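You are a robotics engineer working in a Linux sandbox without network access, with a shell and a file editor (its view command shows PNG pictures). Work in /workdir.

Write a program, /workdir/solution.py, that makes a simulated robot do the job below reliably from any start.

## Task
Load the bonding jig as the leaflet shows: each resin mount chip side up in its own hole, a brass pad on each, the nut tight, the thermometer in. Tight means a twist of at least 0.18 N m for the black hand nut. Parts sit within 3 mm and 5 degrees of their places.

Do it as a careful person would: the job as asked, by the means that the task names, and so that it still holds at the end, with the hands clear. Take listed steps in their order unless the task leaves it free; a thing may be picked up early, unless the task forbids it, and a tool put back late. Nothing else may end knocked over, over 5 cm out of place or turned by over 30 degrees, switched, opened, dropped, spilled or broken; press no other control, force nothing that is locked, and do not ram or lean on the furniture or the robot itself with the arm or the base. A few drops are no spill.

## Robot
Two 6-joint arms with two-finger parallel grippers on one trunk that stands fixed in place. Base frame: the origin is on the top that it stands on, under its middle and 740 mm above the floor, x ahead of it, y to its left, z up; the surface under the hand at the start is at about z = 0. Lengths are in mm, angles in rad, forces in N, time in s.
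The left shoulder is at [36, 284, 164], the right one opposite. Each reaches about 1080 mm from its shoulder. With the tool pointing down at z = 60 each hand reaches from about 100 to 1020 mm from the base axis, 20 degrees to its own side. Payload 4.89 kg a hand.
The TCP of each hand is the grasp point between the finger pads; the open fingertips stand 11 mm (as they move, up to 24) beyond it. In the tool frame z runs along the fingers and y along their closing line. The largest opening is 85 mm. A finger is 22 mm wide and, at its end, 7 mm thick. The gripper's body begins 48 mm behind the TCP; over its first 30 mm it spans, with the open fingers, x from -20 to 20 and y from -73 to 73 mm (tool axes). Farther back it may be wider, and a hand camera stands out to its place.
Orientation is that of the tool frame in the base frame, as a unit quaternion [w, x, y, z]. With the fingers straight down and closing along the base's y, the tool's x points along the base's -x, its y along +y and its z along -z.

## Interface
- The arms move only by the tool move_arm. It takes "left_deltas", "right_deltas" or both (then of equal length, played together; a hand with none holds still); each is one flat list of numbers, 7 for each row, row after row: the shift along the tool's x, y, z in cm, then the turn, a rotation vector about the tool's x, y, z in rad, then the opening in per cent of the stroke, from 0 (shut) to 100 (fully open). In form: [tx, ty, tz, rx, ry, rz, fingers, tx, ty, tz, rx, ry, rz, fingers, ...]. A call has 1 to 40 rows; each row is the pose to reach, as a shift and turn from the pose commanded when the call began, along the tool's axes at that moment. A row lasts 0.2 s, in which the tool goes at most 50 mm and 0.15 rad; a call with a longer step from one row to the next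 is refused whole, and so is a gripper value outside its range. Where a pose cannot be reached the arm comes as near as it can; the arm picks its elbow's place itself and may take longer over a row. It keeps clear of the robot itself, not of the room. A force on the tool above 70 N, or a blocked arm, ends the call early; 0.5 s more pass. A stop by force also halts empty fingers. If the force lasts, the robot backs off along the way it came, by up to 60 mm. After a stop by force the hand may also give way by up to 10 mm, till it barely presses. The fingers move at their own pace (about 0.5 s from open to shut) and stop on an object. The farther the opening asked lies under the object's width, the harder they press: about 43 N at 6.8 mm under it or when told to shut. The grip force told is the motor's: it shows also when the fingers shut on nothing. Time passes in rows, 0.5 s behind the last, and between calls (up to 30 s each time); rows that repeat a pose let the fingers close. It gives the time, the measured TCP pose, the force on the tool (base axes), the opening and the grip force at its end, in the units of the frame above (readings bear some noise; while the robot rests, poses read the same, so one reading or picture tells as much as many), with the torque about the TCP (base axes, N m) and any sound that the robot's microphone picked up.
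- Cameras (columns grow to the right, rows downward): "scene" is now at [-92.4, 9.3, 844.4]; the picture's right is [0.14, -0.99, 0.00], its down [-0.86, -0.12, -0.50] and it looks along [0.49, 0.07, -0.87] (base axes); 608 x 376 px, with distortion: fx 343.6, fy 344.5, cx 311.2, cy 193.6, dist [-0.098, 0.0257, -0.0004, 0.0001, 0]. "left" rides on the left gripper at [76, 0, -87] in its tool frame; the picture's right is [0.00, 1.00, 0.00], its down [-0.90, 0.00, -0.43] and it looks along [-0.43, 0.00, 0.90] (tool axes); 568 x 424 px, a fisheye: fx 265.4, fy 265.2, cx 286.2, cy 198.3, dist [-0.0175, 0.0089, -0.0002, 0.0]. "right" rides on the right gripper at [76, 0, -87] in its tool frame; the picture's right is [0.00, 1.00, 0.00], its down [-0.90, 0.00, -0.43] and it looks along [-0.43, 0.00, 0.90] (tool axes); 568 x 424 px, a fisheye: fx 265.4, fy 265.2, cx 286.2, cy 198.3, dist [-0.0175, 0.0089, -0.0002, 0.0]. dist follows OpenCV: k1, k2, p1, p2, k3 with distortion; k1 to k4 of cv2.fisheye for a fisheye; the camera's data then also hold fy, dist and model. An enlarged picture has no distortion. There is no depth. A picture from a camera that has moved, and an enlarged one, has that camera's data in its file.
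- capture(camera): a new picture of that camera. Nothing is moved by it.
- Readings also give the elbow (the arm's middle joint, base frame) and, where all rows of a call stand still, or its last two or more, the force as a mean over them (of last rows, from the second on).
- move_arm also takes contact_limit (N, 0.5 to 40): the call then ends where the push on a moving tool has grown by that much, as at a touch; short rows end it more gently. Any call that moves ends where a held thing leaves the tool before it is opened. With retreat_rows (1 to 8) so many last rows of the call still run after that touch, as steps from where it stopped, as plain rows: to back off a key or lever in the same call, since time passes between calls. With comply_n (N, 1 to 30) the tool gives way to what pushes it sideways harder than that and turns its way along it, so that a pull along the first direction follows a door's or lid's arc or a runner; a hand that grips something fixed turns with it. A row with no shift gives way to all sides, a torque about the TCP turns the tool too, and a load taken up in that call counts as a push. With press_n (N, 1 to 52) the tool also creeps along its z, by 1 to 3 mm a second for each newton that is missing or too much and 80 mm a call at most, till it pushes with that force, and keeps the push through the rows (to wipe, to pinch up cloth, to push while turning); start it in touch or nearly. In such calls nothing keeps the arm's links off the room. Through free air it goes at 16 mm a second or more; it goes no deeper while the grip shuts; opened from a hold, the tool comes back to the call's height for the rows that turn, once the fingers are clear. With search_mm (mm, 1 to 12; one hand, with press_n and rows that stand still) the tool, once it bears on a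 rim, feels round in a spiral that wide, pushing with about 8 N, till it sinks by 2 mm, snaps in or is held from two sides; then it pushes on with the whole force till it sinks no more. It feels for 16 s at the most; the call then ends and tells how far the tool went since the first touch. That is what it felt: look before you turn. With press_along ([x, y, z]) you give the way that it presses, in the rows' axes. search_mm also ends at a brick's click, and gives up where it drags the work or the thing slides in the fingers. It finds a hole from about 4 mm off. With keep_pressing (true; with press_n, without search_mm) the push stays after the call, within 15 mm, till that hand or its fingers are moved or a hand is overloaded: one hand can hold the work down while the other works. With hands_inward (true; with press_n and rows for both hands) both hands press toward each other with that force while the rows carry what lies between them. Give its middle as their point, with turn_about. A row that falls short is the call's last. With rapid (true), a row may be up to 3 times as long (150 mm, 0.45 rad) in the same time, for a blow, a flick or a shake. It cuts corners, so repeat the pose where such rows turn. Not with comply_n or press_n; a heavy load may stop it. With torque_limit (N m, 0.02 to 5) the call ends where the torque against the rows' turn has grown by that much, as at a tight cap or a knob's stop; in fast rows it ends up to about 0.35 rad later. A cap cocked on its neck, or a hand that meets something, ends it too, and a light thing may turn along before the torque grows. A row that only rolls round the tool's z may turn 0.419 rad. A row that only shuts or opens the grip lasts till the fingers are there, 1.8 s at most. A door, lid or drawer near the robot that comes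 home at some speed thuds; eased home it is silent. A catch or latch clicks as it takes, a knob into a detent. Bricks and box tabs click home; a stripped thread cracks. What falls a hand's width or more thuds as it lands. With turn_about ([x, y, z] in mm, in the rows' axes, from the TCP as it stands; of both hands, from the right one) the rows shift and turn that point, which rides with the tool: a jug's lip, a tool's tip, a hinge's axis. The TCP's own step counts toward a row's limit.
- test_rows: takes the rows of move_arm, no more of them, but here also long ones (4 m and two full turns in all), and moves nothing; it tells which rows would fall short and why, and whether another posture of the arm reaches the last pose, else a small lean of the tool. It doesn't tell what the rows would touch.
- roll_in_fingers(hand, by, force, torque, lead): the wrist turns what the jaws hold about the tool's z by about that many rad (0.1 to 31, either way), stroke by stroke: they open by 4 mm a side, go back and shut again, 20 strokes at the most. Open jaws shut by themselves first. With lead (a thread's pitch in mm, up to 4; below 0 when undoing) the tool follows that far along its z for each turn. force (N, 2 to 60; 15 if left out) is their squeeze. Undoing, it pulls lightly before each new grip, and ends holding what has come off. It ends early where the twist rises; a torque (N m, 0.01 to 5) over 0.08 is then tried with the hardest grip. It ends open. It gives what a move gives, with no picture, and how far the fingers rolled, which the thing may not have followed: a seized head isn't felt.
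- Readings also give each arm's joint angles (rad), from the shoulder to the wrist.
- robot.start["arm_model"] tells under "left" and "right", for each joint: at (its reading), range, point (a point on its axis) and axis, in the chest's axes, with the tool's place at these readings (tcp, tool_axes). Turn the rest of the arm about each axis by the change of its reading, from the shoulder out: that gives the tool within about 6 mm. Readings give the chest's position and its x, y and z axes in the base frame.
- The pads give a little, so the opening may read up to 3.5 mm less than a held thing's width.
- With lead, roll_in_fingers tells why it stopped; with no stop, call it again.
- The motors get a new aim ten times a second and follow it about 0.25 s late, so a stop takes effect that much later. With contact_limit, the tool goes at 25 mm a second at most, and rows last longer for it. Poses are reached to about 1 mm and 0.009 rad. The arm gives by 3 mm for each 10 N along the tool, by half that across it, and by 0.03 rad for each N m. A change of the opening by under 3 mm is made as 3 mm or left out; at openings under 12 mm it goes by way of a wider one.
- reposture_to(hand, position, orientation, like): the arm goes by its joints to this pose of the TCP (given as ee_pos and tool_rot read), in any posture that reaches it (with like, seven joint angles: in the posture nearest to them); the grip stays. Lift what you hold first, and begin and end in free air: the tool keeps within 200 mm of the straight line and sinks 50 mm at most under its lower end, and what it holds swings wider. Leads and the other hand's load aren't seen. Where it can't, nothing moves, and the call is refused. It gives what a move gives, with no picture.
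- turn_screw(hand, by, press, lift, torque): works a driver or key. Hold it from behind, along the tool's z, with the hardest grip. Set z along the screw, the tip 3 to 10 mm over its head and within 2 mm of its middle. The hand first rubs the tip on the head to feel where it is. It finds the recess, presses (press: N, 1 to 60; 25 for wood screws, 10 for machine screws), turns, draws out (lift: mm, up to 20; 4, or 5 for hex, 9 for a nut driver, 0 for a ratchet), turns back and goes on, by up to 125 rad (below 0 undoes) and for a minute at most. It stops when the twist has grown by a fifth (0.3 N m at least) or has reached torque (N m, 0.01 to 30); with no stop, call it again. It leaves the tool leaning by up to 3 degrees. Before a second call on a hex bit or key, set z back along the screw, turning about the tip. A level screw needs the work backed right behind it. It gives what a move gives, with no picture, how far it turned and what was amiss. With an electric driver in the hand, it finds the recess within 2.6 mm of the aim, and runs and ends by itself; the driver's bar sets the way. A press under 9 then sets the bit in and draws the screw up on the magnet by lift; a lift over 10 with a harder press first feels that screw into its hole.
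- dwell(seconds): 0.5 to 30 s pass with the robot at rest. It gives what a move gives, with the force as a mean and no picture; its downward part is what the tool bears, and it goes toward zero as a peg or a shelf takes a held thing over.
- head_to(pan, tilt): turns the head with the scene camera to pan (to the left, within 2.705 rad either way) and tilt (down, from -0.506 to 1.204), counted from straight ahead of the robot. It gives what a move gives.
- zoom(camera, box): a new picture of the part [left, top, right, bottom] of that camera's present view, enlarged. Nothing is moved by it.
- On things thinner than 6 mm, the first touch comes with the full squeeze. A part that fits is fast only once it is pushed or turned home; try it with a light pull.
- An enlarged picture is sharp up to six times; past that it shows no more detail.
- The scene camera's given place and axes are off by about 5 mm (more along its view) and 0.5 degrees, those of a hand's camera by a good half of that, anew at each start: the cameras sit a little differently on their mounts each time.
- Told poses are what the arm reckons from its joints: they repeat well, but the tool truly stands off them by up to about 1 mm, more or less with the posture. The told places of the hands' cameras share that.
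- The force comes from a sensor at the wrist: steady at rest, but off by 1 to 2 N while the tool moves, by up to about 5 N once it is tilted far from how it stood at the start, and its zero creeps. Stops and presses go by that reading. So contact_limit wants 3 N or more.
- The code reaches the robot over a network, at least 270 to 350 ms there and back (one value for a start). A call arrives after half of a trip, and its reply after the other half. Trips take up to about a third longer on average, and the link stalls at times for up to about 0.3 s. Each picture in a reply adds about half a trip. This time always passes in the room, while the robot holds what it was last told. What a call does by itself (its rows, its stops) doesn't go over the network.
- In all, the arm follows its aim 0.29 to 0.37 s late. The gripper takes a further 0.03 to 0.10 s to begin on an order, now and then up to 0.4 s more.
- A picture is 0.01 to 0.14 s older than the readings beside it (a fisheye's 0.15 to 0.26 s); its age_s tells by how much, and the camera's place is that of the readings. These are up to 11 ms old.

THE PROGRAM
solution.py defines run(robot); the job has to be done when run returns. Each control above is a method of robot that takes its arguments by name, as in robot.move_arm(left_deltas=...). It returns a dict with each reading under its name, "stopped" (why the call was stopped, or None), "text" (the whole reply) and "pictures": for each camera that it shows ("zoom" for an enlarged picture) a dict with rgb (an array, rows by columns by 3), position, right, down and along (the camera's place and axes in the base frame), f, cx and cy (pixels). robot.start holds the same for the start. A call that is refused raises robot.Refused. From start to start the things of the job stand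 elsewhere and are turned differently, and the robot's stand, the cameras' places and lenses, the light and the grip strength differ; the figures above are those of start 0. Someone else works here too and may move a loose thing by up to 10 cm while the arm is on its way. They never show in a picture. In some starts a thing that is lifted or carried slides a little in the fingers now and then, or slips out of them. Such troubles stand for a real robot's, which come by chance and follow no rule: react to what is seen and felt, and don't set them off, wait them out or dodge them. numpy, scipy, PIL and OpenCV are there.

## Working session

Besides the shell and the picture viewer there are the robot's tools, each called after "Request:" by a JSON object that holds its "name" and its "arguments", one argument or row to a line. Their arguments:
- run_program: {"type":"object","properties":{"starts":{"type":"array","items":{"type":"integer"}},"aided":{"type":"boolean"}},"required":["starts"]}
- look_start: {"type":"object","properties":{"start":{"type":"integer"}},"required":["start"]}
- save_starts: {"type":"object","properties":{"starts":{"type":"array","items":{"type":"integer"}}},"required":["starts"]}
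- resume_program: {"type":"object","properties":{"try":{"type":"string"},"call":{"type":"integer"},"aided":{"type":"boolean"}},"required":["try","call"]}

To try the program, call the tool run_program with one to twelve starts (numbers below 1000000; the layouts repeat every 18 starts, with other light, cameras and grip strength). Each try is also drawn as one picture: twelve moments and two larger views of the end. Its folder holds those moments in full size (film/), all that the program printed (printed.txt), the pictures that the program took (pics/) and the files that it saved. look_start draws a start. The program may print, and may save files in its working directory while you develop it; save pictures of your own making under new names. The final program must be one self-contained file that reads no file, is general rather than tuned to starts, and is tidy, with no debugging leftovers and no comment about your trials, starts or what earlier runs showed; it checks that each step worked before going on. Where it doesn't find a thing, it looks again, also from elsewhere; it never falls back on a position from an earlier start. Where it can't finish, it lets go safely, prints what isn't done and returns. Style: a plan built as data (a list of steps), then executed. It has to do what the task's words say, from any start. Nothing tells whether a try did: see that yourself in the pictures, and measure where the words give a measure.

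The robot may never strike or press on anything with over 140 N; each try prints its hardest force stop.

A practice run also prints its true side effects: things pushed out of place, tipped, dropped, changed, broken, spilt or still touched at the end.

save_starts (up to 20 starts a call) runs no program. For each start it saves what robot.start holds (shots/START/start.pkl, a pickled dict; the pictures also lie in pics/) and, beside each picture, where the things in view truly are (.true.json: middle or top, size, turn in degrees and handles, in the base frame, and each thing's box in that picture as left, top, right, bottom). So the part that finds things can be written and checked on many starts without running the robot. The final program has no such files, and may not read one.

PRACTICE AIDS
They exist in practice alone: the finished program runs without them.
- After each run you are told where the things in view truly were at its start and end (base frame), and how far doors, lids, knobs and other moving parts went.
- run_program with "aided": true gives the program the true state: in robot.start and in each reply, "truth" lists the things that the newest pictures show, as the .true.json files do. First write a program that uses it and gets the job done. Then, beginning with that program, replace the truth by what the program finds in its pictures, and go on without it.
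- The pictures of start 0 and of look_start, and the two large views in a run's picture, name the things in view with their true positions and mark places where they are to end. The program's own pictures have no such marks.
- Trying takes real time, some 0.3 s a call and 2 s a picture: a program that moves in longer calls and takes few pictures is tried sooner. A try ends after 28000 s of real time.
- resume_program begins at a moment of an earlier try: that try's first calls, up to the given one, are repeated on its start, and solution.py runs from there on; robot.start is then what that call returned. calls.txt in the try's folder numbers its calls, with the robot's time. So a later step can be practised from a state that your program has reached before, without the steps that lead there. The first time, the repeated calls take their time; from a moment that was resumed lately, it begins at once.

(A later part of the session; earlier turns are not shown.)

```bash
cd /workdir; cat src/a_head.py src/b_shapes.py src/c_vision.py
```

```text
"""Load the bonding jig as its leaflet shows.

The job is the list PLAN, one step for each part.  A step finds its part with the hand cameras,
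picks it up, measures how it sits in the fingers, sets it in under force control and checks the
result in a picture.  Lengths are in mm and angles in rad, in the robot's base frame.
"""
from collections import Counter, namedtuple
from dataclasses import dataclass, field
from functools import cached_property, lru_cache
from itertools import islice

import cv2
import numpy as np
from scipy.spatial.transform import Rotation

EX, EY, EZ = np.eye(3)
HANDS = ("left", "right")


class Trouble(Exception):
    """Something did not work out; the step may be tried again."""


# ---------------------------------------------------------------------------------------------
# Poses

def vec(*values):
    return np.array(values, float)


def unit(v):
    return v / np.maximum(np.linalg.norm(v, axis=-1, keepdims=True), 1e-12)


def wrap(angle, period=2 * np.pi):
    return (angle + period / 2) % period - period / 2


def heading(angle):
    return vec(np.cos(angle), np.sin(angle), 0)


def turn(rotvec):
    return cv2.Rodrigues(np.asarray(rotvec, float))[0]


def rotvec_of(matrix):
    return Rotation.from_matrix(matrix).as_rotvec()


def swing(a, b):
    """The shortest rotation that takes the direction a to b."""
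    axis = np.cross(a, b)
    size = np.linalg.norm(axis)
    return turn((axis / size if size > 1e-9 else EX) * np.arctan2(size, np.dot(a, b)))


class Pose:
    """A place p with axes R."""

    def __init__(self, p=(0, 0, 0), R=None):
        self.p = np.array(p, float)
        self.R = np.eye(3) if R is None else R

    def __matmul__(self, other):
        return Pose(self.p + self.R @ other.p, self.R @ other.R)

    def inverse(self):
        return Pose(-self.R.T @ self.p, self.R.T)

    def to_world(self, points):
        return points @ self.R.T + self.p

    def to_local(self, points):
        return (points - self.p) @ self.R

    def shifted(self, by):
        return Pose(self.p + by, self.R)

    def turned(self, matrix, about):
        return Pose(about + matrix @ (self.p - about), matrix @ self.R)

    @property
    def axis(self):
        return self.R[:, 2]

    @property
    def tilt(self):
        return float(np.arccos(np.clip(self.R[2, 2], -1, 1)))

    @property
    def yaw(self):
        level = swing(self.axis, EZ) @ self.R
        return float(np.arctan2(level[1, 0], level[0, 0]))


def apart(a, b):
    """The distance and the angle between two poses."""
    return vec(np.linalg.norm(a.p - b.p), np.arccos(np.clip((np.sum(a.R * b.R) - 1) / 2, -1, 1)))


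def level_distance(a, b):
    return float(np.hypot(*(a - b)[:2]))


def upright(p, yaw=0.0):
    return Pose(p, turn(EZ * yaw))


def hand_axes(yaw, lean=0.0):
    """Fingers down and the camera toward -heading(yaw); lean > 0 tips the wrist that way too."""
    return turn(EZ * yaw) @ turn(-EY * lean) @ np.diag([-1.0, 1.0, -1.0])


# ---------------------------------------------------------------------------------------------
# The kit.  A shape's origin is the middle of its underside, and its z axis points up.

Drum = namedtuple("Drum", "r lo hi chamfer x y drawn", defaults=(0.0, 0.0, 0.0, True))
Ring = namedtuple("Ring", "r z x y", defaults=(0.0, 0.0))
Box = namedtuple("Box", "lo hi")
Loop = namedtuple("Loop", "corners")

BASE_TOP = 20.0
BED = 21.0
POST_TOP = 116.0
PIN_AT = (-59.0, 0.0)
PIN_TOP = 41.0
WELL_AT = (68.0, -68.0)
WELL_TOP = 48.7
HOLE_CIRCLE = 48.0
HOLES = np.radians([210, 150, 90, 30, 330, 270])
TRAY_FLOOR = 8.0
TRAY_RIM = 11.0
THREAD_PITCH = 1.25
ROUND = 24


def hole_place(number):
    return HOLE_CIRCLE * heading(HOLES[number])[:2]


def rectangle(half_x, half_y, z):
    return Loop([(-half_x, -half_y, z), (half_x, -half_y, z), (half_x, half_y, z), (-half_x, half_y, z)])


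def polygon(r, sides, z):
    return Loop([r * heading(2 * np.pi * (k + 0.5) / sides) + EZ * z for k in range(sides)])


@dataclass(eq=False)
class Shape:
    """Solids and the further edges that show on them; it looks the same `symmetry` times a turn."""
    drums: list = field(default_factory=list)
    rings: list = field(default_factory=list)
    boxes: list = field(default_factory=list)
    loops: list = field(default_factory=list)
    symmetry: int = ROUND

    @cached_property
    def height(self):
        return max([d.hi for d in self.drums] + [b.hi[2] for b in self.boxes]
                   + [corner[2] for loop in self.loops for corner in loop.corners])

    @cached_property
    def radius(self):
        return max([np.hypot(d.x, d.y) + d.r for d in self.drums]
                   + [np.hypot(*corner[:2]) for loop in self.loops for corner in loop.corners])


BASE = Shape(
    drums=[Drum(4, BASE_TOP, POST_TOP, 1.2), Drum(3, BASE_TOP, PIN_TOP, 1.5, *PIN_AT),
           Drum(8.8, BASE_TOP, WELL_TOP, 0.3, *WELL_AT)],
    rings=[Ring(3, WELL_TOP, *WELL_AT)],
    boxes=[Box((-84.8, -84.8, 0), (84.8, 84.8, BASE_TOP))],
    loops=[rectangle(84.8, 84.8, BASE_TOP), rectangle(84.8, 84.8, 0)], symmetry=1)
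RIM = Shape(boxes=[Box((x, -135, 0), (x + 3.3, 135, TRAY_RIM)) for x in (-150, 146.7)]
            + [Box((-150, y, 0), (150, y + 3.3, TRAY_RIM)) for y in (-135, 131.7)])
TRAY = Shape(
    boxes=[Box((-150, -135, 0), (150, 135, TRAY_FLOOR)), *RIM.boxes],
    loops=[rectangle(150, 135, TRAY_RIM), rectangle(146.7, 131.7, TRAY_RIM), rectangle(150, 135, 0)], symmetry=2)
LEAFLET = Shape(loops=[Loop([(0, -207, 0), (0, 207, 0), (126, 207, 281), (126, -207, 281)])], symmetry=1)
LEAFLET_ROOM = Shape(boxes=[Box((126 * k / 14 - 8, -219, 0), (230, 219, 290 * (k + 1) / 14)) for k in range(14)])
HOLDER = Shape(drums=[Drum(8, 0, 29)], rings=[Ring(3.2, 29)])
DISC = Shape(
    drums=[Drum(69, 0, 9.2), Drum(12.9, 9.2, 26)],
    rings=[Ring(15.5, 9.2, *hole_place(k)) for k in range(6)] + [Ring(3.7, 9.2, *PIN_AT), Ring(4.6, 26)], symmetry=1)
MOUNT = Shape(drums=[Drum(15, 0, 20, 0.8)])
PAD = Shape(drums=[Drum(18.3, 0, 12.8, 0.4), Drum(7, 12.8, 29, 1.8)])
PLATE = Shape(
    drums=[Drum(62, 0, 8), Drum(15, 8, 22)],
    rings=[Ring(8.75, 8, *hole_place(k)) for k in range(6)] + [Ring(4.9, 22)], symmetry=6)
SLEEVE = Shape(drums=[Drum(12, 0, 16)], rings=[Ring(4.7, 16)])
WASHER = Shape(drums=[Drum(13.8, 0, 5)], rings=[Ring(5.2, 5)])
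NUT = Shape(drums=[Drum(13, 0, 5), Drum(18.35, 5, 16, drawn=False)], rings=[Ring(4.3, 16)],
            loops=[polygon(19, 12, 16), polygon(19, 12, 5)], symmetry=12)
THERMOMETER = Shape(drums=[Drum(2.6, 0, 27.3), Drum(13.5, 27.3, 38.4), Drum(12.05, 38.4, 39.4, drawn=False)],
                    rings=[Ring(12.05, 39.4)])


def fingertip(width):
    """How far the fingertips stand beyond the TCP at an opening."""
    return 24.3 - 57.15 * (1 - np.sqrt(1 - ((width / 2 - 5.5) / 57.15) ** 2))


@lru_cache(maxsize=None)
def gripper(width):
    """The hand at an opening, as boxes in the tool frame; the first four are the fingers."""
    tip, inner = fingertip(width), width / 2
    halves = [((-11, inner, tip - 38), (11, inner + 7, tip)),
              ((-7.5, inner + 7, tip - 42), (7.5, inner + 13.5, tip - 6)),
              ((-14, inner - 1, tip - 60), (14, inner + 32, tip - 38))]
    boxes = []
    for lo, hi in halves:
        boxes += [Box(lo, hi), Box((lo[0], -hi[1], lo[2]), (hi[0], -lo[1], hi[2]))]
    links = max(68, inner + 34)
    boxes += [Box((-20, 12, -95), (20, links, tip - 60)), Box((-20, -links, -95), (20, -12, tip - 60)),
              Box((-20, -42, -100), (20, 42, -48)), Box((-38, -38, -200), (38, 38, -97)),
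              Box((-57, -22, -124), (-30, 22, -83)), Box((38, -17, -130), (97, 17, -83)),
              Box((-60, -60, -300), (60, 60, -185))]
    return Shape(boxes=boxes)


Body = namedtuple("Body", "shape pose")


def middle_of(body):
    return body.pose.to_world(EZ * body.shape.height / 2)


def flipped(body):
    """The pose in which a body takes up the same room the other way up."""
    return body.pose @ Pose(EZ * body.shape.height, turn(EY * np.pi))


def joined(bodies):
    """Upright bodies as one shape."""
    whole = Shape(symmetry=1)
    for shape, pose in bodies:
        for drum in shape.drums:
            x, y, z = pose.to_world(vec(drum.x, drum.y, 0))
            whole.drums.append(drum._replace(x=x, y=y, lo=drum.lo + z, hi=drum.hi + z))
        for ring in shape.rings:
            x, y, z = pose.to_world(vec(ring.x, ring.y, ring.z))
            whole.rings.append(Ring(ring.r, z, x, y))
        whole.boxes += [Box(lo + pose.p, hi + pose.p) for lo, hi in shape.boxes]
        whole.loops += [Loop(pose.to_world(np.array(loop.corners))) for loop in shape.loops]
    return whole


def box_points(box, spacing):
    ticks = [np.linspace(lo, hi, int(np.ceil((hi - lo) / spacing)) + 1) for lo, hi in zip(*box)]
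    return np.stack(np.meshgrid(*ticks), -1).reshape(-1, 3)


def drum_points(drum, spacing):
    """Points on both faces of a drum."""
    return np.array([(drum.x + r * np.cos(a), drum.y + r * np.sin(a), z) for z in (drum.lo, drum.hi)
                     for r in np.arange(drum.r, 0, -spacing)
                     for a in np.linspace(0, 2 * np.pi, max(24, int(6 * r / spacing)), endpoint=False)])


def solids(bodies):
    """The corner points of each convex piece of some bodies."""
    return [pose.to_world(points) for shape, pose in bodies for points in
            [drum_points(drum, drum.r) for drum in shape.drums] + [box_points(box, 1e3) for box in shape.boxes]]


@lru_cache(maxsize=None)
def part_points(shape):
    return np.vstack([drum_points(drum, 7) for drum in shape.drums])


@lru_cache(maxsize=None)
def hand_points(width):
    """Points all through the fingers, and through the rest of the hand."""
    boxes = gripper(width).boxes
    return np.vstack([box_points(b, 3.7) for b in boxes[:4]]), np.vstack([box_points(b, 14) for b in boxes[4:]])


def edges_of(shape, eye, spacing):
    """Points on a shape's edges and outlines as seen from eye (its own frame), with their tangents."""
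    points, tangents = [], []

    def add_circle(r, z, x, y):
        a = np.linspace(0, 2 * np.pi, int(np.clip(2 * np.pi * r / spacing, 16, 160)), endpoint=False)
        points.append(np.c_[x + r * np.cos(a), y + r * np.sin(a), np.full(len(a), z)])
        tangents.append(np.c_[-np.sin(a), np.cos(a), 0 * a])

    def add_line(a, b):
        count = int(np.clip(np.linalg.norm(b - a) / spacing, 2, 60))
        points.append(a + (b - a) * ((np.arange(count) + 0.5) / count)[:, None])
        tangents.append(np.tile(unit(b - a), (count, 1)))

    for r, lo, hi, chamfer, x, y, _ in (drum for drum in shape.drums if drum.drawn):
        add_circle(r, lo, x, y)
        add_circle(r, hi - chamfer, x, y)
        if chamfer > 0.6:
            add_circle(r - chamfer, hi, x, y)
        distance = np.hypot(eye[0] - x, eye[1] - y)
        if distance > r:
            for side in (-1, 1):
                at = vec(x, y, 0) + r * heading(np.arctan2(eye[1] - y, eye[0] - x) + side * np.arccos(r / distance))
                add_line(at + EZ * lo, at + EZ * (hi - chamfer))
    for ring in shape.rings:
        add_circle(*ring)
    for loop in shape.loops:
        corners = np.array(loop.corners, float)
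        for a, b in zip(corners, np.roll(corners, -1, 0)):
            add_line(a, b)
    return np.vstack(points), np.vstack(tangents)


def hidden_by(body, points, eye, grow):
    """Which points a body, grown by that much, hides from the eye."""
    start = body.pose.to_local(points)
    way = body.pose.to_local(eye) - start
    way[np.abs(way) < 1e-9] = 1e-9
    hidden = np.zeros(len(points), bool)
    for r, lo, hi, chamfer, x, y, _ in body.shape.drums:
        across = start[:, :2] - (x, y)
        a, b = (way[:, :2] ** 2).sum(1), (across * way[:, :2]).sum(1)
        for radius, top in {(r, hi - chamfer), (r - chamfer, hi)}:
            square = b * b - a * ((across ** 2).sum(1) - (radius + grow) ** 2)
            root = np.sqrt(np.maximum(square, 0))
            t0, t1 = (lo - grow - start[:, 2]) / way[:, 2], (top + grow - start[:, 2]) / way[:, 2]
            enter = np.maximum(np.maximum((-b - root) / a, np.minimum(t0, t1)), 0)
            leave = np.minimum(np.minimum((-b + root) / a, np.maximum(t0, t1)), 0.8)
            hidden |= (square > 0) & (enter < leave)
    for lo, hi in body.shape.boxes:
        t0, t1 = (np.subtract(lo, grow) - start) / way, (np.add(hi, grow) - start) / way
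        hidden |= np.maximum(np.minimum(t0, t1).max(1), 0) < np.minimum(np.maximum(t0, t1).min(1), 0.8)
    return hidden


# ---------------------------------------------------------------------------------------------
# Pictures, and fitting shapes to their edges

HUES = {"red": (2, 11), "orange": (23, 11), "yellow": (52, 13), "green": (135, 25), "blue": (221, 20)}
COLOUR_RINGS = (0.55, 0.7, 0.85, 1.3, 1.6, 1.9)
CHIP_RADII = np.arange(2.0, 11.0)


def sample(image, uv):
    """Bilinear look-up at an array of pixel places."""
    flat = np.asarray(uv, np.float32).reshape(-1, 2)
    columns = 4096
    padded = np.zeros((-(-len(flat) // columns) * columns, 2), np.float32)
    padded[:len(flat)] = flat
    values = cv2.remap(image, padded.reshape(-1, columns, 2), None, cv2.INTER_LINEAR,
                       borderMode=cv2.BORDER_REPLICATE)
    return values.reshape(len(padded), -1)[:len(flat)].reshape(*np.shape(uv)[:-1], -1)


def camera_pose(picture):
    axes = np.column_stack([picture["right"], picture["down"], picture["along"]])
    u, _, vt = np.linalg.svd(axes)
    return Pose(picture["position"], u @ vt)


def through_lens(lens, local):
    """Pixel places of points given in a camera's frame."""
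    depth = np.maximum(local[..., 2], 1e-3)
    x, y = local[..., 0] / depth, local[..., 1] / depth
    k = lens.get("dist")
    if lens.get("model") == "fisheye":
        off = np.hypot(x, y) + 1e-12
        a = np.arctan(off)
        scale = a * (1 + k[0] * a ** 2 + k[1] * a ** 4 + k[2] * a ** 6 + k[3] * a ** 8) / off
    elif k is not None:
        square = np.minimum(x * x + y * y, 2.0)
        scale = 1 + k[0] * square + k[1] * square ** 2
    else:
        scale = 1.0
    return np.stack([lens["cx"] + lens["f"] * scale * x, lens["cy"] + lens.get("fy", lens["f"]) * scale * y], -1)


class Eye:
    """A camera at a pose, and the bodies that stand in its way."""

    def __init__(self, lens, camera, blockers=()):
        self.lens, self.camera, self.blockers = lens, camera, list(blockers)
        self.size = vec(*lens["rgb"].shape[1::-1])

    def project(self, points):
        return through_lens(self.lens, self.camera.to_local(points))

    def shows(self, points, margin=3):
        uv = self.project(points)
        inside = ((uv > margin) & (uv < self.size - 1 - margin)).all(-1)
        return inside & (self.camera.to_local(points)[..., 2] > 20)

    def pixel_size(self, point):
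        return max(self.camera.to_local(point)[2], 20) / self.lens["f"]

    def at_height(self, point, z):
        """The point on the same line of sight at another height."""
        way = point - self.camera.p
        return self.camera.p + way * (z - self.camera.p[2]) / way[2]

    def box_round(self, point, radius):
        """A square part of the picture that holds a ball."""
        half = self.lens["f"] * np.arcsin(min(radius / np.linalg.norm(point - self.camera.p), 0.6))
        middle = np.clip(self.project(point), half, self.size - half)
        return [int(v) for v in (*(middle - half), *(middle + half))]

    def outline(self, body, others=(), spacing=None):
        """The body's edge points that can be seen, in its own frame, with their normals in the picture."""
        eye = self.camera.p
        spacing = spacing or 6 * self.pixel_size(body.pose.p)
        local, tangents = edges_of(body.shape, body.pose.to_local(eye), spacing)
        points = body.pose.to_world(local)
        along = self.project(points + tangents @ body.pose.R.T * 0.1) - self.project(points)
        seen = self.shows(points) & ~hidden_by(body, points, eye, -0.08)
        seen &= np.linalg.norm(along, axis=1) * self.pixel_size(body.pose.p) > 0.025
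        for other in self.blockers:
            seen &= ~hidden_by(other, points, eye, -0.5)
        for other in others:
            seen &= ~hidden_by(other, points, eye, -0.1)
        return local[seen], unit(along[seen]) @ np.array([[0.0, -1.0], [1.0, 0.0]])


class View(Eye):
    """A picture, seen through the camera that took it."""

    def __init__(self, picture, mount_error=Pose(), blockers=()):
        self.told = camera_pose(picture)
        super().__init__(picture, self.told @ mount_error, blockers)
        self.rgb = np.ascontiguousarray(picture["rgb"])
        self.tone = (255 * ((self.rgb.astype(np.float32) + 6) / 261) ** 0.7).astype(np.float32)
        self.soft = cv2.GaussianBlur(self.tone, (0, 0), 1.0)
        self._directions = {}

    def shrunk(self, pixel, point):
        """The same view with pixels that span that much at a point."""
        side = int(self.size[0] * min(1, self.pixel_size(point) / pixel))
        scale = side / self.size[0]
        picture = dict(self.lens, rgb=cv2.resize(self.rgb, None, fx=scale, fy=scale, interpolation=cv2.INTER_AREA))
        picture.update({key: self.lens[key] * scale for key in ("f", "fy") if key in self.lens})
        picture.update({key: (self.lens[key] + 0.5) * scale - 0.5 for key in ("cx", "cy")})
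        return View(picture, self.told.inverse() @ self.camera, self.blockers)

    @cached_property
    def edges(self):
        """For each pixel the doubled angle of its colour gradient, as a vector of length 0 to 1."""
        gx, gy = cv2.Sobel(self.soft, -1, 1, 0, scale=1 / 8), cv2.Sobel(self.soft, -1, 0, 1, scale=1 / 8)
        xx, yy, xy = (gx * gx).sum(2), (gy * gy).sum(2), (gx * gy).sum(2)
        return np.dstack([xx - yy, 2 * xy]) / (xx + yy + 3.0 ** 2)[..., None]

    def directions(self, blur):
        if blur not in self._directions:
            self._directions[blur] = cv2.GaussianBlur(self.edges, (0, 0), blur)
        return self._directions[blur]

    def covered_by(self, bodies):
        """The pixels in which some bodies show, with a small margin."""
        mask = np.zeros(self.rgb.shape[:2], np.uint8)
        for points in solids(bodies):
            if self.camera.to_local(points)[:, 2].min() > 10:
                cv2.fillConvexPoly(mask, cv2.convexHull(self.project(points).round().astype(np.int32)), 1)
        return cv2.dilate(mask, cv2.getStructuringElement(cv2.MORPH_ELLIPSE, (9, 9))) > 0

    def clutter(self, points, known):
        """How many edges that run all ways (0 to 1) lie round each point, other than on known bodies."""
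        strength = np.linalg.norm(self.edges, axis=2) * ~self.covered_by(known + self.blockers)
        blur = 12 / self.pixel_size(points.mean(0))
        every_way = cv2.GaussianBlur(strength ** 2, (0, 0), blur)
        one_way = np.linalg.norm(cv2.GaussianBlur(self.edges * strength[..., None], (0, 0), blur), axis=2)
        return sample(every_way - one_way, self.project(points))[:, 0]

    def chip_shows(self, mount):
        """Whether the top face of a mount at a pose bears a chip."""
        ways = np.array([heading(a) for a in np.arange(24) * np.pi / 12])
        tones = sample(self.soft, self.project(mount.to_world(CHIP_RADII[:, None, None] * ways + EZ * MOUNT.height)))
        contrast = np.median(np.linalg.norm(tones[2:] - tones[:-2], axis=2).max(0))
        note("chip", contrast)  # dbg
        return contrast > 14

    def likeness(self, body, others=()):
        """How well (0 to 1) a body's colour in the picture goes with each colour's name."""
        uv = self.project(body.pose.to_world(self.outline(body, others)[0]))
        middle = (uv.min(0) + uv.max(0)) / 2
        inside, around = (sample(self.rgb, middle + (cv2.convexHull(np.float32(uv))[:, 0] - middle) * scales)
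                          .reshape(-1, 3) / np.float32(255) for scales in np.reshape(COLOUR_RINGS, (2, 3, 1, 1)))
        hues, saturations, _ = cv2.cvtColor(inside[None], cv2.COLOR_RGB2HSV)[0].T
        hue, saturation, _ = cv2.cvtColor(np.median(inside, 0)[None, None], cv2.COLOR_RGB2HSV)[0, 0]
        lightness = np.median(inside) / max(np.median(around), 0.05)
        vivid = np.interp(saturation, (0.25, 0.42), (0, 1))
        scores = {name: vivid * np.exp(-0.5 * (wrap(hue - own, 360) / leeway) ** 2)
                  for name, (own, leeway) in HUES.items()}
        scores["brass"] = min(1.0, 3 * np.mean((saturations > 0.3) & (np.abs(hues - 47) < 22)))
        scores["black"] = (1 - vivid) * max(np.interp(lightness, (0.5, 0.75), (1, 0)),
                                            np.interp(np.median(inside), (0.25, 0.35), (1, 0)))
        scores["pale"] = (1 - vivid) * np.interp(lightness, (0.35, 0.55), (0, 1))
        return scores

    def nearest_edges(self, uv, normals, reach):
        """How far along each normal the likeliest edge lies (px), and how clear it is (0 to 1)."""
        steps = np.arange(-reach - 1.5, reach + 1.6, 0.5)
        line = uv[:, None] + steps[None, :, None] * normals[:, None]
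        aside = 2.0 * normals[:, None, ::-1] * (1, -1)
        profile = sum(sample(self.soft, line + k * aside) for k in (-1, 0, 1)) / 3
        slope = np.linalg.norm(profile[:, 4:] - profile[:, :-4], axis=2) / 2
        steps = steps[3:-3]
        before, here, after = slope[:, :-2], slope[:, 1:-1], slope[:, 2:]
        clear = here ** 2 / (here ** 2 + 3.0 ** 2) * ((here >= before) & (here > after))
        merit = clear * (1 + 0.12 * np.log1p(here)) * np.exp(-(steps / reach) ** 2)
        rows, best = np.arange(len(uv)), merit.argmax(1)
        a, b, c = before[rows, best], here[rows, best], after[rows, best]
        return steps[best] + np.clip(0.25 * (c - a) / np.maximum(2 * b - a - c, 1e-6), -0.25, 0.25), clear[rows, best]


def doubled(normals):
    return np.stack([normals[..., 0] ** 2 - normals[..., 1] ** 2, 2 * normals[..., 0] * normals[..., 1]], -1)


def best_shift(view, body, others, reach, plane):
    """Slide a body in a plane (two directions) to where its outline matches the picture best."""
    pixel = view.pixel_size(body.pose.p)
    local, normals = view.outline(body, others, max(12 * pixel, body.shape.radius / 12))
    if len(local) < 8:
        return -1.0, body.pose
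    points = body.pose.to_world(local)
    uv = view.project(points)
    rates = np.stack([view.project(points + way) - uv for way in plane])
    step = max(2.5 * pixel, reach / 30)
    ticks = np.arange(-int(reach / step), int(reach / step) + 1) * step
    shifts = np.stack(np.meshgrid(ticks, ticks), -1).reshape(-1, 2)
    shifts = shifts[np.linalg.norm(shifts, axis=1) <= reach]
    found = sample(view.directions(round(0.5 * step / pixel + 0.3)), uv + np.tensordot(shifts, rates, 1))
    scores = (found * doubled(normals)).sum(2).mean(1)
    best = scores.argmax()
    return float(scores[best]), body.pose.shifted(shifts[best] @ np.array(plane))


def solve_edges(places, targets, normals, weights, start, spread, scale):
    """Robust least squares: the parameters that bring places(parameters) onto the edges found."""
    values = np.array(start, float)
    misses = ((places(values) - targets) * normals).sum(1)
    nudges = np.diag(np.minimum(spread, 1e-3))
    rates = np.column_stack([(((places(values + n) - targets) * normals).sum(1) - misses) / n.sum() for n in nudges])
    prior = 1 / np.square(spread)
    change = np.zeros(len(values))
    for _ in range(5):
        trust = 0.25 * weights / (1 + ((misses + rates @ change) / scale) ** 2) ** 2 / scale ** 2
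        change = np.linalg.solve(rates.T @ (rates * trust[:, None]) + np.diag(prior),
                                 -rates.T @ (trust * misses) - prior * values)
    return values + change


Fit = namedtuple("Fit", "pose quality count")
LEVEL = (30, 30, 1e-4, 1e-6, 1e-6, 0.3)
STANDING = (30, 30, 5, 1e-6, 1e-6, 0.3)
FREE = (30, 30, 10, 0.3, 0.3, 0.3)


def refine(view, body, others=(), spread=LEVEL, axes=np.eye(3), reaches=(7, 5, 3.5, 2.5, 2, 2)):
    """Fit a body to the edges near its outline.  spread: how far it may shift and turn along axes."""
    middle = body.pose.to_world(EZ * body.shape.height / 2)

    def posed(values):
        return body.pose.turned(turn(axes @ values[3:]), middle).shifted(axes @ values[:3])

    values = np.zeros(6)
    for reach in (*reaches, None):
        pose = posed(values)
        local, normals = view.outline(Body(body.shape, pose), others)
        if len(local) < 12:
            return Fit(body.pose, 0.0, 0)
        uv = view.project(pose.to_world(local))
        offsets, clear = view.nearest_edges(uv, normals, reach or 2)
        if reach is None:
            return Fit(pose, float(np.mean(clear * np.exp(-(offsets / 1.5) ** 2))), len(local))
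        values = solve_edges(lambda v: view.project(posed(v).to_world(local)), uv + offsets[:, None] * normals,
                             normals, clear, values, np.array(spread, float), 0.6 * reach)


def locate_all(view, shape, guesses, reach, others=(), spread=LEVEL, axes=np.eye(3), plane=(EX, EY), keep=3):
    """Distinct fits of a shape within reach of the guessed poses, the best first."""
    rough = sorted((best_shift(view, Body(shape, pose), others, reach, plane) for pose in guesses),
                   key=lambda found: -found[0])
    starts = []
    for _, pose in rough:
        if len(starts) < keep and all(max(apart(pose, other) / (6, 0.03)) > 1 for other in starts):
            starts.append(pose)
    return sorted((refine(view, Body(shape, pose), others, spread, axes) for pose in starts),
                  key=lambda fit: -fit.quality)


def locate(*args, **options):
    return locate_all(*args, **options)[0]


def spun(shape, pose):
    """A pose turned about its own axis in every way that looks different."""
    count = 1 if shape.symmetry == ROUND else 36 // shape.symmetry
    return [pose @ upright((0, 0, 0), 2 * np.pi * k / 36) for k in range(count)]


def tiles(middle, half_x, half_y, pitch):
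    """Places on a grid round a middle."""
    xs, ys = (np.arange(-round(half / pitch), round(half / pitch) + 1) * pitch for half in (half_x, half_y))
    return np.stack(np.meshgrid(middle[0] + xs, middle[1] + ys, [0.0]), -1).reshape(-1, 3)


def calibrate(views, base):
    """How a hand camera really sits on its mount, from views of the bare base all round."""
    def split(values):
        return (Pose(values[:3], turn(values[3:6])),
                upright(base.p + (*values[6:8], 0), base.yaw + values[8]))

    values = np.zeros(9)
    spread = vec(3, 3, 3, 0.006, 0.006, 0.006, 20, 20, 0.1)
    for reach in (None, 6, 4, 3, 2, 2):
        error, pose = split(values)
        matches = []
        for view in views:
            view.camera = view.told @ error
            seen_at = pose if reach else locate(view, BASE, [pose], 12, spread=(30, 30, 3, 0.005, 0.005, 0.1)).pose
            local, normals = view.outline(Body(BASE, seen_at))
            uv = view.project(seen_at.to_world(local))
            offsets, clear = view.nearest_edges(uv, normals, reach or 3)
            matches.append((local, uv + offsets[:, None] * normals, normals, clear))

        def places(v):
            error, pose = split(v)
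            return np.vstack([through_lens(view.lens, (view.told @ error).to_local(pose.to_world(match[0])))
                              for view, match in zip(views, matches)])

        targets, normals, clear = (np.concatenate([m[k] for m in matches]) for k in (1, 2, 3))
        values = solve_edges(places, targets, normals, clear * (1 if reach else 400), values, spread,
                             0.8 * reach if reach else 20)
    return split(values)
```

```bash
cd /workdir; cat src/d_arm.py src/e_scene.py
```

```text
# ---------------------------------------------------------------------------------------------
# Free room

class Relief:
    """How high things stand on the table, on a millimetre grid."""
    CORNER = vec(0, -750)

    def __init__(self, bodies):
        self.heights = np.zeros((1550, 850), np.float32)
        self._grown = {}
        for points in sorted(solids(bodies), key=lambda points: points[:, 2].max()):
            hull = cv2.convexHull(np.round((points[:, :2] - self.CORNER) * 16).astype(np.int32))
            cv2.fillConvexPoly(self.heights, hull, float(points[:, 2].max()), shift=4)

    def under(self, points, margin=0):
        """The greatest height within margin of each point."""
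        if margin not in self._grown:
            disc = cv2.getStructuringElement(cv2.MORPH_ELLIPSE, (2 * margin + 1,) * 2)
            self._grown[margin] = cv2.dilate(self.heights, disc)
        cells = np.clip(points[..., :2] - self.CORNER + 0.5, 0, np.subtract(self.heights.shape[::-1], 1)).astype(int)
        return self._grown[margin][cells[..., 1], cells[..., 0]]

    def lift(self, points, margin):
        """How far the points would have to rise to be clear of everything."""
        return float((self.under(points, margin) - points[:, 2]).max())


# ---------------------------------------------------------------------------------------------
# The arms

UPPER_ARM, FOREARM, SIDE_OFFSET, WRIST_LINK, TOOL_LENGTH = 425.0, 392.0, 134.0, 100.0, 242.0
FULL_OPENING = 85
# Points on the hand (tool frame), and how far each has to stay from the axes of the arm's own links.
HAND_SPOTS = np.array([(0, 0, 0), (0, 0, -70), (0, 0, -130), (80, 0, -100), (0, 0, -242), (0, 50, -60), (0, -50, -60)])
HAND_ROOM = vec(115, 140, 162, 120, 178, 124, 124)


def distance_to_segment(points, a, b):
    share = np.clip((points - a) @ (b - a) / ((b - a) @ (b - a)), 0, 1)
    return np.linalg.norm(points - a - share[:, None] * (b - a), axis=1)


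def straight(start, end):
    """A leg of a path: a function from 0..1 to poses."""
    rotation = rotvec_of(end.R @ start.R.T)
    return lambda t: Pose(start.p + t * (end.p - start.p), turn(t * rotation) @ start.R)


def paced(leg, step):
    """A leg as one pose for each row, with a gentle start and end."""
    marks = [leg(t) for t in np.linspace(0, 1, 9)]
    rows = 8 * max(max(apart(a, b) / (step, 0.125)) for a, b in zip(marks, marks[1:]))
    count = int(np.ceil(1.3 * rows + 0.01))
    return [leg(t - 0.6 * t * (1 - t) * (1 - 2 * t)) for t in np.arange(1, count + 1) / count]


class Arm:
    """One arm with its hand and camera.  `load` is what the fingers hold, in the tool frame."""

    def __init__(self, robot, name):
        self.robot, self.name = robot, name
        self.side = 1 if name == "left" else -1
        self.foot = vec(*robot.start["arm_model"][name]["point"][0]) + robot.start["chest position"]
        self.read(robot.start)
        self.lens = robot.start["pictures"][name]
        self.mount = self.pose.inverse() @ camera_pose(self.lens)
        self.mount_error = Pose()
        self.opening = FULL_OPENING
        self.load = None

    def read(self, reply):
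        w, x, y, z = reply[self.name + "_tool_rot"]
        self.pose = Pose(reply[self.name + "_ee_pos"], Rotation.from_quat([x, y, z, w]).as_matrix())
        self.width = reply[self.name + "_grip_width"]
        self.force = vec(*reply[self.name + "_wrist_force"])
        return reply

    def posture(self, pose):
        """The last joint's angle at a pose, and the slack (mm) left to the arm's limits."""
        wrist = pose.p - TOOL_LENGTH * pose.axis - self.foot
        distance = np.hypot(*wrist[:2])
        ahead = heading(np.arctan2(wrist[1], wrist[0]) + self.side * np.arcsin(SIDE_OFFSET / max(distance, 135)))
        right = vec(ahead[1], -ahead[0], 0)
        link = unit(np.cross(right, pose.axis))
        out, up = (wrist - WRIST_LINK * link) @ ahead, (wrist - WRIST_LINK * link)[2]
        bend = np.arccos(np.clip((out ** 2 + up ** 2 - UPPER_ARM ** 2 - FOREARM ** 2) / (2 * UPPER_ARM * FOREARM), -1, 1))
        pitch = np.arctan2(out, up) - np.arctan2(FOREARM * np.sin(bend), UPPER_ARM + FOREARM * np.cos(bend))
        roll = np.arctan2(-link @ pose.R[:, 1], -link @ pose.R[:, 0])
        shoulder = self.side * SIDE_OFFSET * right
        elbow = shoulder + UPPER_ARM * (np.sin(pitch) * ahead + np.cos(pitch) * EZ)
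        spots = pose.to_world(HAND_SPOTS) - self.foot
        room = min((distance_to_segment(spots, a, b) - HAND_ROOM).min()
                   for a, b in ((-self.foot[2] * EZ, 0 * EZ), (0 * EZ, 1.12 * shoulder), (shoulder, elbow)))
        return roll, min(room, distance - 210, 400 * (2.78 - bend), 200 * (bend - 0.4), 200 * (2.98 - abs(roll)))

    def arc(self, start, end, bulge=0.0, floor=-np.inf):
        """A leg as the joints would take it: round the arm's foot, and never past the wrist's stop."""
        def polar(pose):
            wrist = pose.p - TOOL_LENGTH * pose.axis - self.foot
            bearing = np.arctan2(wrist[1], wrist[0])
            local = turn(-EZ * bearing) @ pose.R
            tip = rotvec_of(swing(-EZ, local[:, 2]))
            roll = self.posture(pose)[0]
            yaw = roll + wrap(Pose(R=turn(-tip) @ local @ hand_axes(0)).yaw - roll)
            return vec(bearing, np.hypot(*wrist[:2]), max(pose.p[2], floor), yaw, *tip)

        def leg(t):
            bearing, distance, z, yaw, *tip = first + t * (last - first)
            axes = turn(EZ * bearing) @ turn(tip) @ hand_axes(yaw)
            place = self.foot + (distance + 4 * t * (1 - t) * bulge) * heading(bearing) + TOOL_LENGTH * axes[:, 2]
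            return Pose((*place[:2], z), axes)

        first, last = polar(start), polar(end)
        return leg

    def points(self, load=None):
        """Points of the hand and of a load, in the tool frame."""
        fingers, rest = hand_points(FULL_OPENING)
        clouds = [fingers[::5], hand_points(30)[0][::5], rest]
        return np.vstack(clouds + ([load.pose.to_world(part_points(load.shape))] if load else []))

    def route(self, start, end, relief, load=None):
        """The legs up, across and down from start to end, over whatever stands between them."""
        points = self.points(load)
        for bulge in (0, 60, 130):
            marks = paced(self.arc(start, end, bulge), 25)
            floor = max(pose.p[2] + relief.lift(pose.to_world(points), 12) + 12 for pose in [start] + marks)
            across = self.arc(start, end, bulge, floor)
            least = min(0, self.posture(start)[1], self.posture(end)[1]) - 5
            if all(self.posture(pose)[1] > least for pose in paced(across, 40)):
                return [straight(start, across(0)), across, straight(across(1), end)]
        raise Trouble(f"no way for the {self.name} arm")

    def rows(self, poses):
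        steps = [self.pose.inverse() @ pose for pose in poses]
        return {self.name + "_deltas": [float(v) for step in steps
                                        for v in (*step.p / 10, *rotvec_of(step.R), self.opening / 0.85)]}

    def reaches(self, poses):
        return f"{self.name} hand would fall short" not in self.robot.test_rows(**self.rows(poses))

    def play(self, poses, **options):
        """Run through the poses, one a row; tells why it stopped early, if it did."""
        while poses:
            count = next((k for k, pose in enumerate(poses[:40]) if apart(self.pose, pose)[1] > 2.9), 40)
            chunk, poses = poses[:count], poses[count:]
            reply = self.read(self.robot.move_arm(**self.rows(chunk), **options))
            if self.load and (self.width < 8 or "left the tool" in (reply["stopped"] or "")):
                self.load = None
                raise Trouble("it slipped out of the fingers")
            if reply["stopped"]:
                return reply["stopped"]
            if poses and max(apart(self.pose, chunk[-1]) / (8, 0.02)) > 1:
                return "the arm fell short"
        return None

    def follow(self, legs, step=38):
        """Go along a path through free air."""
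        poses = [pose for leg in legs if max(apart(leg(0), leg(1)) / (0.1, 1e-3)) > 1 for pose in paced(leg, step)]
        stopped = self.play(poses + [legs[-1](1)] * 2)
        if stopped or max(apart(self.pose, legs[-1](1)) / (5, 0.03)) > 1:
            raise Trouble(f"the {self.name} arm did not arrive ({stopped})")

    def go(self, end, step=38):
        self.follow([straight(self.pose, end)], step)

    def travel(self, end, relief):
        self.follow(self.route(self.pose, end, relief, self.load), 30 if self.load else 38)

    def feel(self, end, limit=7.0, step=2.0):
        """Creep to a pose, or as far as the first touch; tells whether it touched."""
        leg, count = straight(self.pose, end), int(apart(self.pose, end)[0] / step) + 1
        return self.play([leg(k / count) for k in range(1, count + 1)] + [end], contact_limit=limit) is not None

    def search(self, width):
        """Press straight down and feel round for a hole."""
        self.play([self.pose] * 2, press_n=9, search_mm=width, press_along=list(self.pose.R.T @ -EZ))

    def roll(self, torque):
        """Screw on what lies between the fingers for a while; tells whether it came tight."""
        reply = self.read(self.robot.roll_in_fingers(hand=self.name, by=31, torque=torque, lead=THREAD_PITCH))
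        note("roll", self.pose.p, self.width, self.force, reply["fingers rolled"], reply["strokes"])  # dbg
        if reply["stopped"] and "rose to the torque" not in reply["stopped"]:
            raise Trouble(reply["stopped"])
        return bool(reply["stopped"])

    def set_opening(self, opening):
        self.opening = opening
        self.play([self.pose] * 2)

    def in_the_way(self, pose):
        held = [Body(self.load.shape, pose @ self.load.pose)] if self.load else []
        return [Body(gripper(round(self.width)), pose)] + held

    def eye(self, pose):
        return Eye(self.lens, pose @ self.mount @ self.mount_error, self.in_the_way(pose))

    def look(self, point, radius):
        """An enlarged picture of what lies within radius of a point."""
        reply = self.robot.zoom(camera=self.name, box=self.eye(self.pose).box_round(point, radius))
        return View(reply["pictures"]["zoom"], self.mount_error, self.in_the_way(self.pose))


# ---------------------------------------------------------------------------------------------
# What is known about the table

HALF_OVER, RIGHT_OVER = (30, 60, 90), (30, 60, 90, 120, 150, 180)


@dataclass(eq=False)
class Kind:
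    """A sort of part.

    tilts: how it may lie other than upright, in degrees.  width: across the grip.
    depths: how low on it the fingertips may go, the best first.
    play: how far above its seat it may be let go.  sides: from how many it can be gripped.
    """
    shape: Shape
    colours: tuple
    tilts: tuple = ()
    width: float = 0.0
    depths: tuple = ()
    play: float = 0.0
    sides: int = ROUND

    @cached_property
    def attitudes(self):
        counts = [max(1, round(15 * np.sin(np.radians(tilt)) ** 0.6)) for tilt in self.tilts]
        return [tipped(2 * np.pi * k / count, np.radians(tilt))
                for tilt, count in zip(self.tilts, counts) for k in range(count)]


def tipped(yaw, tilt):
    """Axes whose z is tipped toward heading(yaw), with y level."""
    return turn(EZ * yaw) @ turn(EY * tilt)


DISCS = Kind(DISC, ("pale",), (12, 28), 25.8, (10.8,))
PLATES = Kind(PLATE, ("pale",), (12, 28), 30, (9.6,))
MOUNTS = Kind(MOUNT, ("blue", "orange", "green", "yellow", "black", "red"), HALF_OVER, 30, (6.5, 11), play=3.5)
PADS = Kind(PAD, ("brass",), RIGHT_OVER, 14, (14.4,))
SLEEVES = Kind(SLEEVE, ("red",), HALF_OVER, 24, (3.8, 8))
WASHERS = Kind(WASHER, ("pale",), (30,), 27.8, (0.9, 3.4))
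NUTS = Kind(NUT, ("black",), RIGHT_OVER, 36.7, (3.8, 8), play=1.5, sides=NUT.symmetry)
THERMOMETERS = Kind(THERMOMETER, ("pale",), RIGHT_OVER, 27, (22, 25, 27.5, 30))
HOLDERS = Kind(HOLDER, ("black",))
LARGE_KINDS = (DISCS, PLATES)
SMALL_KINDS = (MOUNTS, PADS, SLEEVES, WASHERS, NUTS, THERMOMETERS, HOLDERS)
KINDS = LARGE_KINDS + SMALL_KINDS  # dbg
SURVEY_REACH = 235


@dataclass(eq=False)
class Sighting:
    """A loose part as last seen."""
    kind: Kind
    pose: Pose
    quality: float
    likeness: dict

    @property
    def body(self):
        return Body(self.kind.shape, self.pose)

    @property
    def middle(self):
        return middle_of(self.body)

    @property
    def colour(self):
        return max(self.kind.colours, key=self.likeness.get)

    @property
    def merit(self):
        return self.quality * (0.75 + 0.25 * self.likeness[self.colour]) - 0.04 * (self.pose.tilt > 0.3)


def resting(shape, axes, place):
    """The pose with these axes whose middle is over a place and whose lowest point is level with it."""
    middle = axes[:, 2] * shape.height / 2
    return Pose(place - middle * (1, 1, 0) - EZ * (part_points(shape) @ axes[2]).min(), axes)


class Scene:
    """Where the jig, its seated parts, the trays, the leaflet and the loose parts are."""

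    def __init__(self):
        self.jig = self.leaflet = None
        self.seated, self.trays, self.loose = {}, [], []

    def stack(self, without=None):
        """The seated parts as one body."""
        return Body(joined(body for name, body in self.seated.items() if name != without), self.jig)

    def assembly(self):
        return Body(joined([Body(BASE, Pose()), *self.seated.values()]), self.jig)

    def fixtures(self):
        return [self.assembly(), Body(LEAFLET_ROOM, self.leaflet)] + [Body(TRAY, pose) for pose in self.trays]

    def relief(self, without=None):
        return Relief(self.fixtures() + [seen.body for seen in self.loose if seen is not without])

    def neighbours(self, point):
        """The bodies that may hide what lies at a point."""
        bodies = [seen.body for seen in self.loose] + [self.assembly()]
        return [body for body in bodies if level_distance(body.pose.p, point) < 70 + body.shape.radius]

    def sighting(self, kind, colour):
        fitting = [seen for seen in self.loose if seen.kind is kind and seen.colour == colour]
        return min(fitting, key=lambda seen: level_distance(seen.middle, self.jig.p) + 1e3 * max(0, 0.55 - seen.merit),
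                   default=None)

    def find_jig_and_leaflet(self, view):
        """A first, rough look from the head; tells whether both were seen."""
        places = [place for place in tiles((420, 0), 280, 420, 70) if view.shows(place, 20)]
        fits = locate_all(view, BASE, [upright(p, yaw) for p in places for yaw in np.radians(range(-45, 45, 10))], 50)
        fits = [fit for fit in fits if fit.quality > 0.4 and view.likeness(Body(BASE, fit.pose))["black"] > 0.5]
        if not fits:
            return False
        self.jig = fits[0].pose
        places = tiles(self.jig.p + 200 * EX, 70, 210, 70)
        leaflet = locate(view, LEAFLET, [upright(p, yaw) for p in places for yaw in np.arange(-5, 6) * 0.07], 50)
        self.leaflet = leaflet.pose
        note("scene", fits[0].pose.p, fits[0].quality, leaflet.pose.p, leaflet.pose.yaw, leaflet.quality)  # dbg
        return leaflet.quality > 0.3

    def find_tray(self, view, middle):
        guesses = [upright(p, yaw) for p in tiles(middle, 90, 90, 90) for yaw in np.arange(-6, 7) * 0.05]
        tray = locate(view, TRAY, guesses, 65)
        if tray.quality > 0.45 and tray.count > 100:
            self.trays = [pose for pose in self.trays if level_distance(pose.p, tray.pose.p) > 200] + [tray.pose]

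    def survey(self, look, middle, on_jig):
        """Note the tray and the loose parts round a point.  look(point, radius) gives a View."""
        def in_sight(points):
            hidden = np.any([hidden_by(body, points, wide.camera.p, 5) for body in wide.blockers], axis=0)
            return wide.shows(points, 15) & (np.abs(points - middle)[:, :2].max(1) < SURVEY_REACH) & ~hidden

        def places(pitch):
            points = tiles(middle, SURVEY_REACH, SURVEY_REACH, pitch)
            points[:, 2] = ground.under(points)
            return points[(points[:, 2] < 100) & in_sight(points)]

        wide = look(middle, SURVEY_REACH)
        self.find_tray(wide, middle)
        self.loose = [seen for seen in self.loose if not in_sight(seen.middle[None])[0]]
        ground = Relief(self.fixtures())
        for kind in LARGE_KINDS:
            shape = kind.shape
            if all(body.shape is not shape for body in [*self.seated.values(), *(seen.body for seen in self.loose)]):
                guesses = [upright(p) for p in places(1.2 * shape.radius)]
                for fit in locate_all(wide, shape, guesses, 0.87 * shape.radius, spread=FREE, keep=2):
                    spot = middle_of(Body(shape, fit.pose))
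                    if fit.quality > 0.33 and self.identify(look(spot, shape.radius + 40), spot, [kind]):
                        break
        known = [Body(RIM, pose) for pose in self.trays] + self.fixtures()[on_jig:2]
        spots = places(4) + 10 * EZ
        for _ in range(36):
            clutter = wide.clutter(spots, known + [seen.body for seen in self.loose])
            spot = spots[clutter.argmax()]
            if clutter.max() < 0.13:
                break
            note("spot", spot, clutter.max())  # dbg
            if not self.identify(look(spot, 55), spot, SMALL_KINDS):
                known.append(Body(MOUNT, Pose(spot - 10 * EZ)))
        show("survey", wide, [seen.body for seen in self.loose] + [Body(TRAY, t) for t in self.trays])  # dbg

    def identify(self, view, spot, kinds):
        """Add the likeliest new part near a spot, whichever way it lies; tells whether there was one."""
        coarse, others, ground = view.shrunk(0.7, spot), self.neighbours(spot), Relief(self.fixtures())
        floor = vec(*spot[:2], ground.under(spot))
        found = []
        for kind in kinds:
            for attitudes in filter(None, ([np.eye(3)], kind.attitudes)):
                guesses = [Body(kind.shape, resting(kind.shape, axes, floor)) for axes in attitudes]
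                guesses = [body.pose.shifted(view.at_height(spot, middle_of(body)[2]) - middle_of(body))
                           for body in guesses]
                fit = locate(coarse, kind.shape, guesses, 24, others, FREE)
                if fit.quality > 0.33:
                    found.append(self.measure(view, kind, fit.pose, others, ground))
        note("   identify", [(KINDS.index(s.kind), round(np.degrees(s.pose.tilt)), round(s.merit, 2)) for s in sorted(found, key=lambda s: -s.merit)[:4]])  # dbg
        seen = max(filter(self.is_new, found), key=lambda seen: seen.merit, default=None)
        show("identify", view, [seen.body] if seen else [], others, spot=spot, floor=floor)  # dbg
        if seen and seen.merit > 0.42:
            self.loose.append(seen)
        return seen in self.loose

    @staticmethod
    def measure(view, kind, guess, others, ground, reach=2):
        """A part's exact pose near a guess, standing level if that fits about as well."""
        shape = kind.shape
        fit = locate(view, shape, spun(shape, guess), reach, others, FREE)
        sunk = ground.lift(fit.pose.to_world(part_points(shape)), 0)
        floor = ground.under(fit.pose.p)
        if fit.pose.tilt < 0.15 and abs(fit.pose.p[2] - floor) < 12:
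            level = refine(view, Body(shape, upright(view.at_height(fit.pose.p, floor), fit.pose.yaw)), others)
            if level.quality > fit.quality - 0.1:
                fit, sunk = level, 0
        pose = fit.pose
        if kind is MOUNTS:
            if pose.axis @ (view.camera.p - middle_of(Body(shape, pose))) < 0:
                pose = flipped(Body(shape, pose))
            pose = pose if view.chip_shows(pose) else flipped(Body(shape, pose))
        elif kind in (SLEEVES, WASHERS) and pose.tilt > np.pi / 2:
            pose = flipped(Body(shape, pose))
        if shape.symmetry == ROUND and 0.3 < pose.tilt < 2.8:
            pose = Pose(pose.p, tipped(np.arctan2(pose.axis[1], pose.axis[0]), pose.tilt))
        quality = fit.quality - 0.012 * max(0, abs(sunk) - 6)
        if not fit.count:
            return Sighting(kind, pose, 0.0, dict.fromkeys(kind.colours, 0.0))
        whole = len(Eye(view.lens, view.camera).outline(Body(shape, fit.pose))[0])
        quality *= min(1.0, 0.4 + fit.count / whole)
        return Sighting(kind, pose, quality, view.likeness(Body(shape, fit.pose), others))

    def is_new(self, seen):
        """Whether a sighting is something other than what is known already."""
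        bodies = [other.body for other in self.loose if {other.kind, seen.kind} != {HOLDERS, THERMOMETERS}]
        bodies += [Body(shape, self.jig @ pose) for shape, pose in self.seated.values() if shape is seen.kind.shape]
        return all(np.linalg.norm(seen.middle - middle_of(body)) > 0.9 * min(seen.kind.shape.radius, body.shape.radius)
                   for body in bodies)

    def examine(self, view, seen):
        """Measure a part again, closely; tells whether it is still there."""
        self.loose.remove(seen)
        others = self.neighbours(seen.middle)
        again = self.measure(view, seen.kind, seen.pose, others, Relief(self.fixtures()), reach=14)
        note("examine", again.pose.p, again.pose.p - seen.pose.p, np.degrees(again.pose.tilt), again.quality, again.colour)  # dbg
        show("examine", view, [again.body], others)  # dbg
        if again.quality < 0.42 or again.likeness[seen.colour] < 0.3 * again.likeness[again.colour]:
            return False
        seen.pose = again.pose
        self.loose.append(seen)
        return True

    def confirm(self, view, name, kind, colour):
        """Whether a picture shows a part where it is noted as seated."""
        shape, seat = kind.shape, self.jig @ self.seated[name].pose
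        others = [Body(BASE, self.jig), self.stack(without=name)]
        fit = locate(view, shape, spun(shape, seat) if shape is NUT else [seat], 3, others, (2, 2, 3, 0.1, 0.1, 0.1))
        off = fit.pose.p - seat.p
        note("confirm", off, np.degrees(fit.pose.tilt), fit.quality, fit.count)  # dbg
        show("confirm", view, [Body(shape, fit.pose)], others)  # dbg
        if fit.quality < 0.35 or np.hypot(*off[:2]) > 2.8 or abs(off[2]) > 2.5 or fit.pose.tilt > 0.075:
            return False
        if kind is MOUNTS:
            likeness = view.likeness(Body(shape, fit.pose), others)
            return view.chip_shows(fit.pose) and likeness[colour] > 0.3 * max(likeness[c] for c in kind.colours)
        return True

    def free_spot(self, radius, near):
        """A clear place on a tray's floor, as close to a point as may be."""
        relief = self.relief()
        spots = [pose.to_world(p + EZ * TRAY_FLOOR) for pose in self.trays for p in tiles((0, 0), 130, 120, 10)]
        for margin in (24, 14, 3):
            area = drum_points(Drum(radius + margin, 0, 0), 3.5)
            clear = [spot for spot in spots if relief.under(spot + area, 2).max() <= TRAY_FLOOR]
            if clear:
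                return min(clear, key=lambda spot: level_distance(spot, near))
        raise Trouble("no free place on the trays")
```

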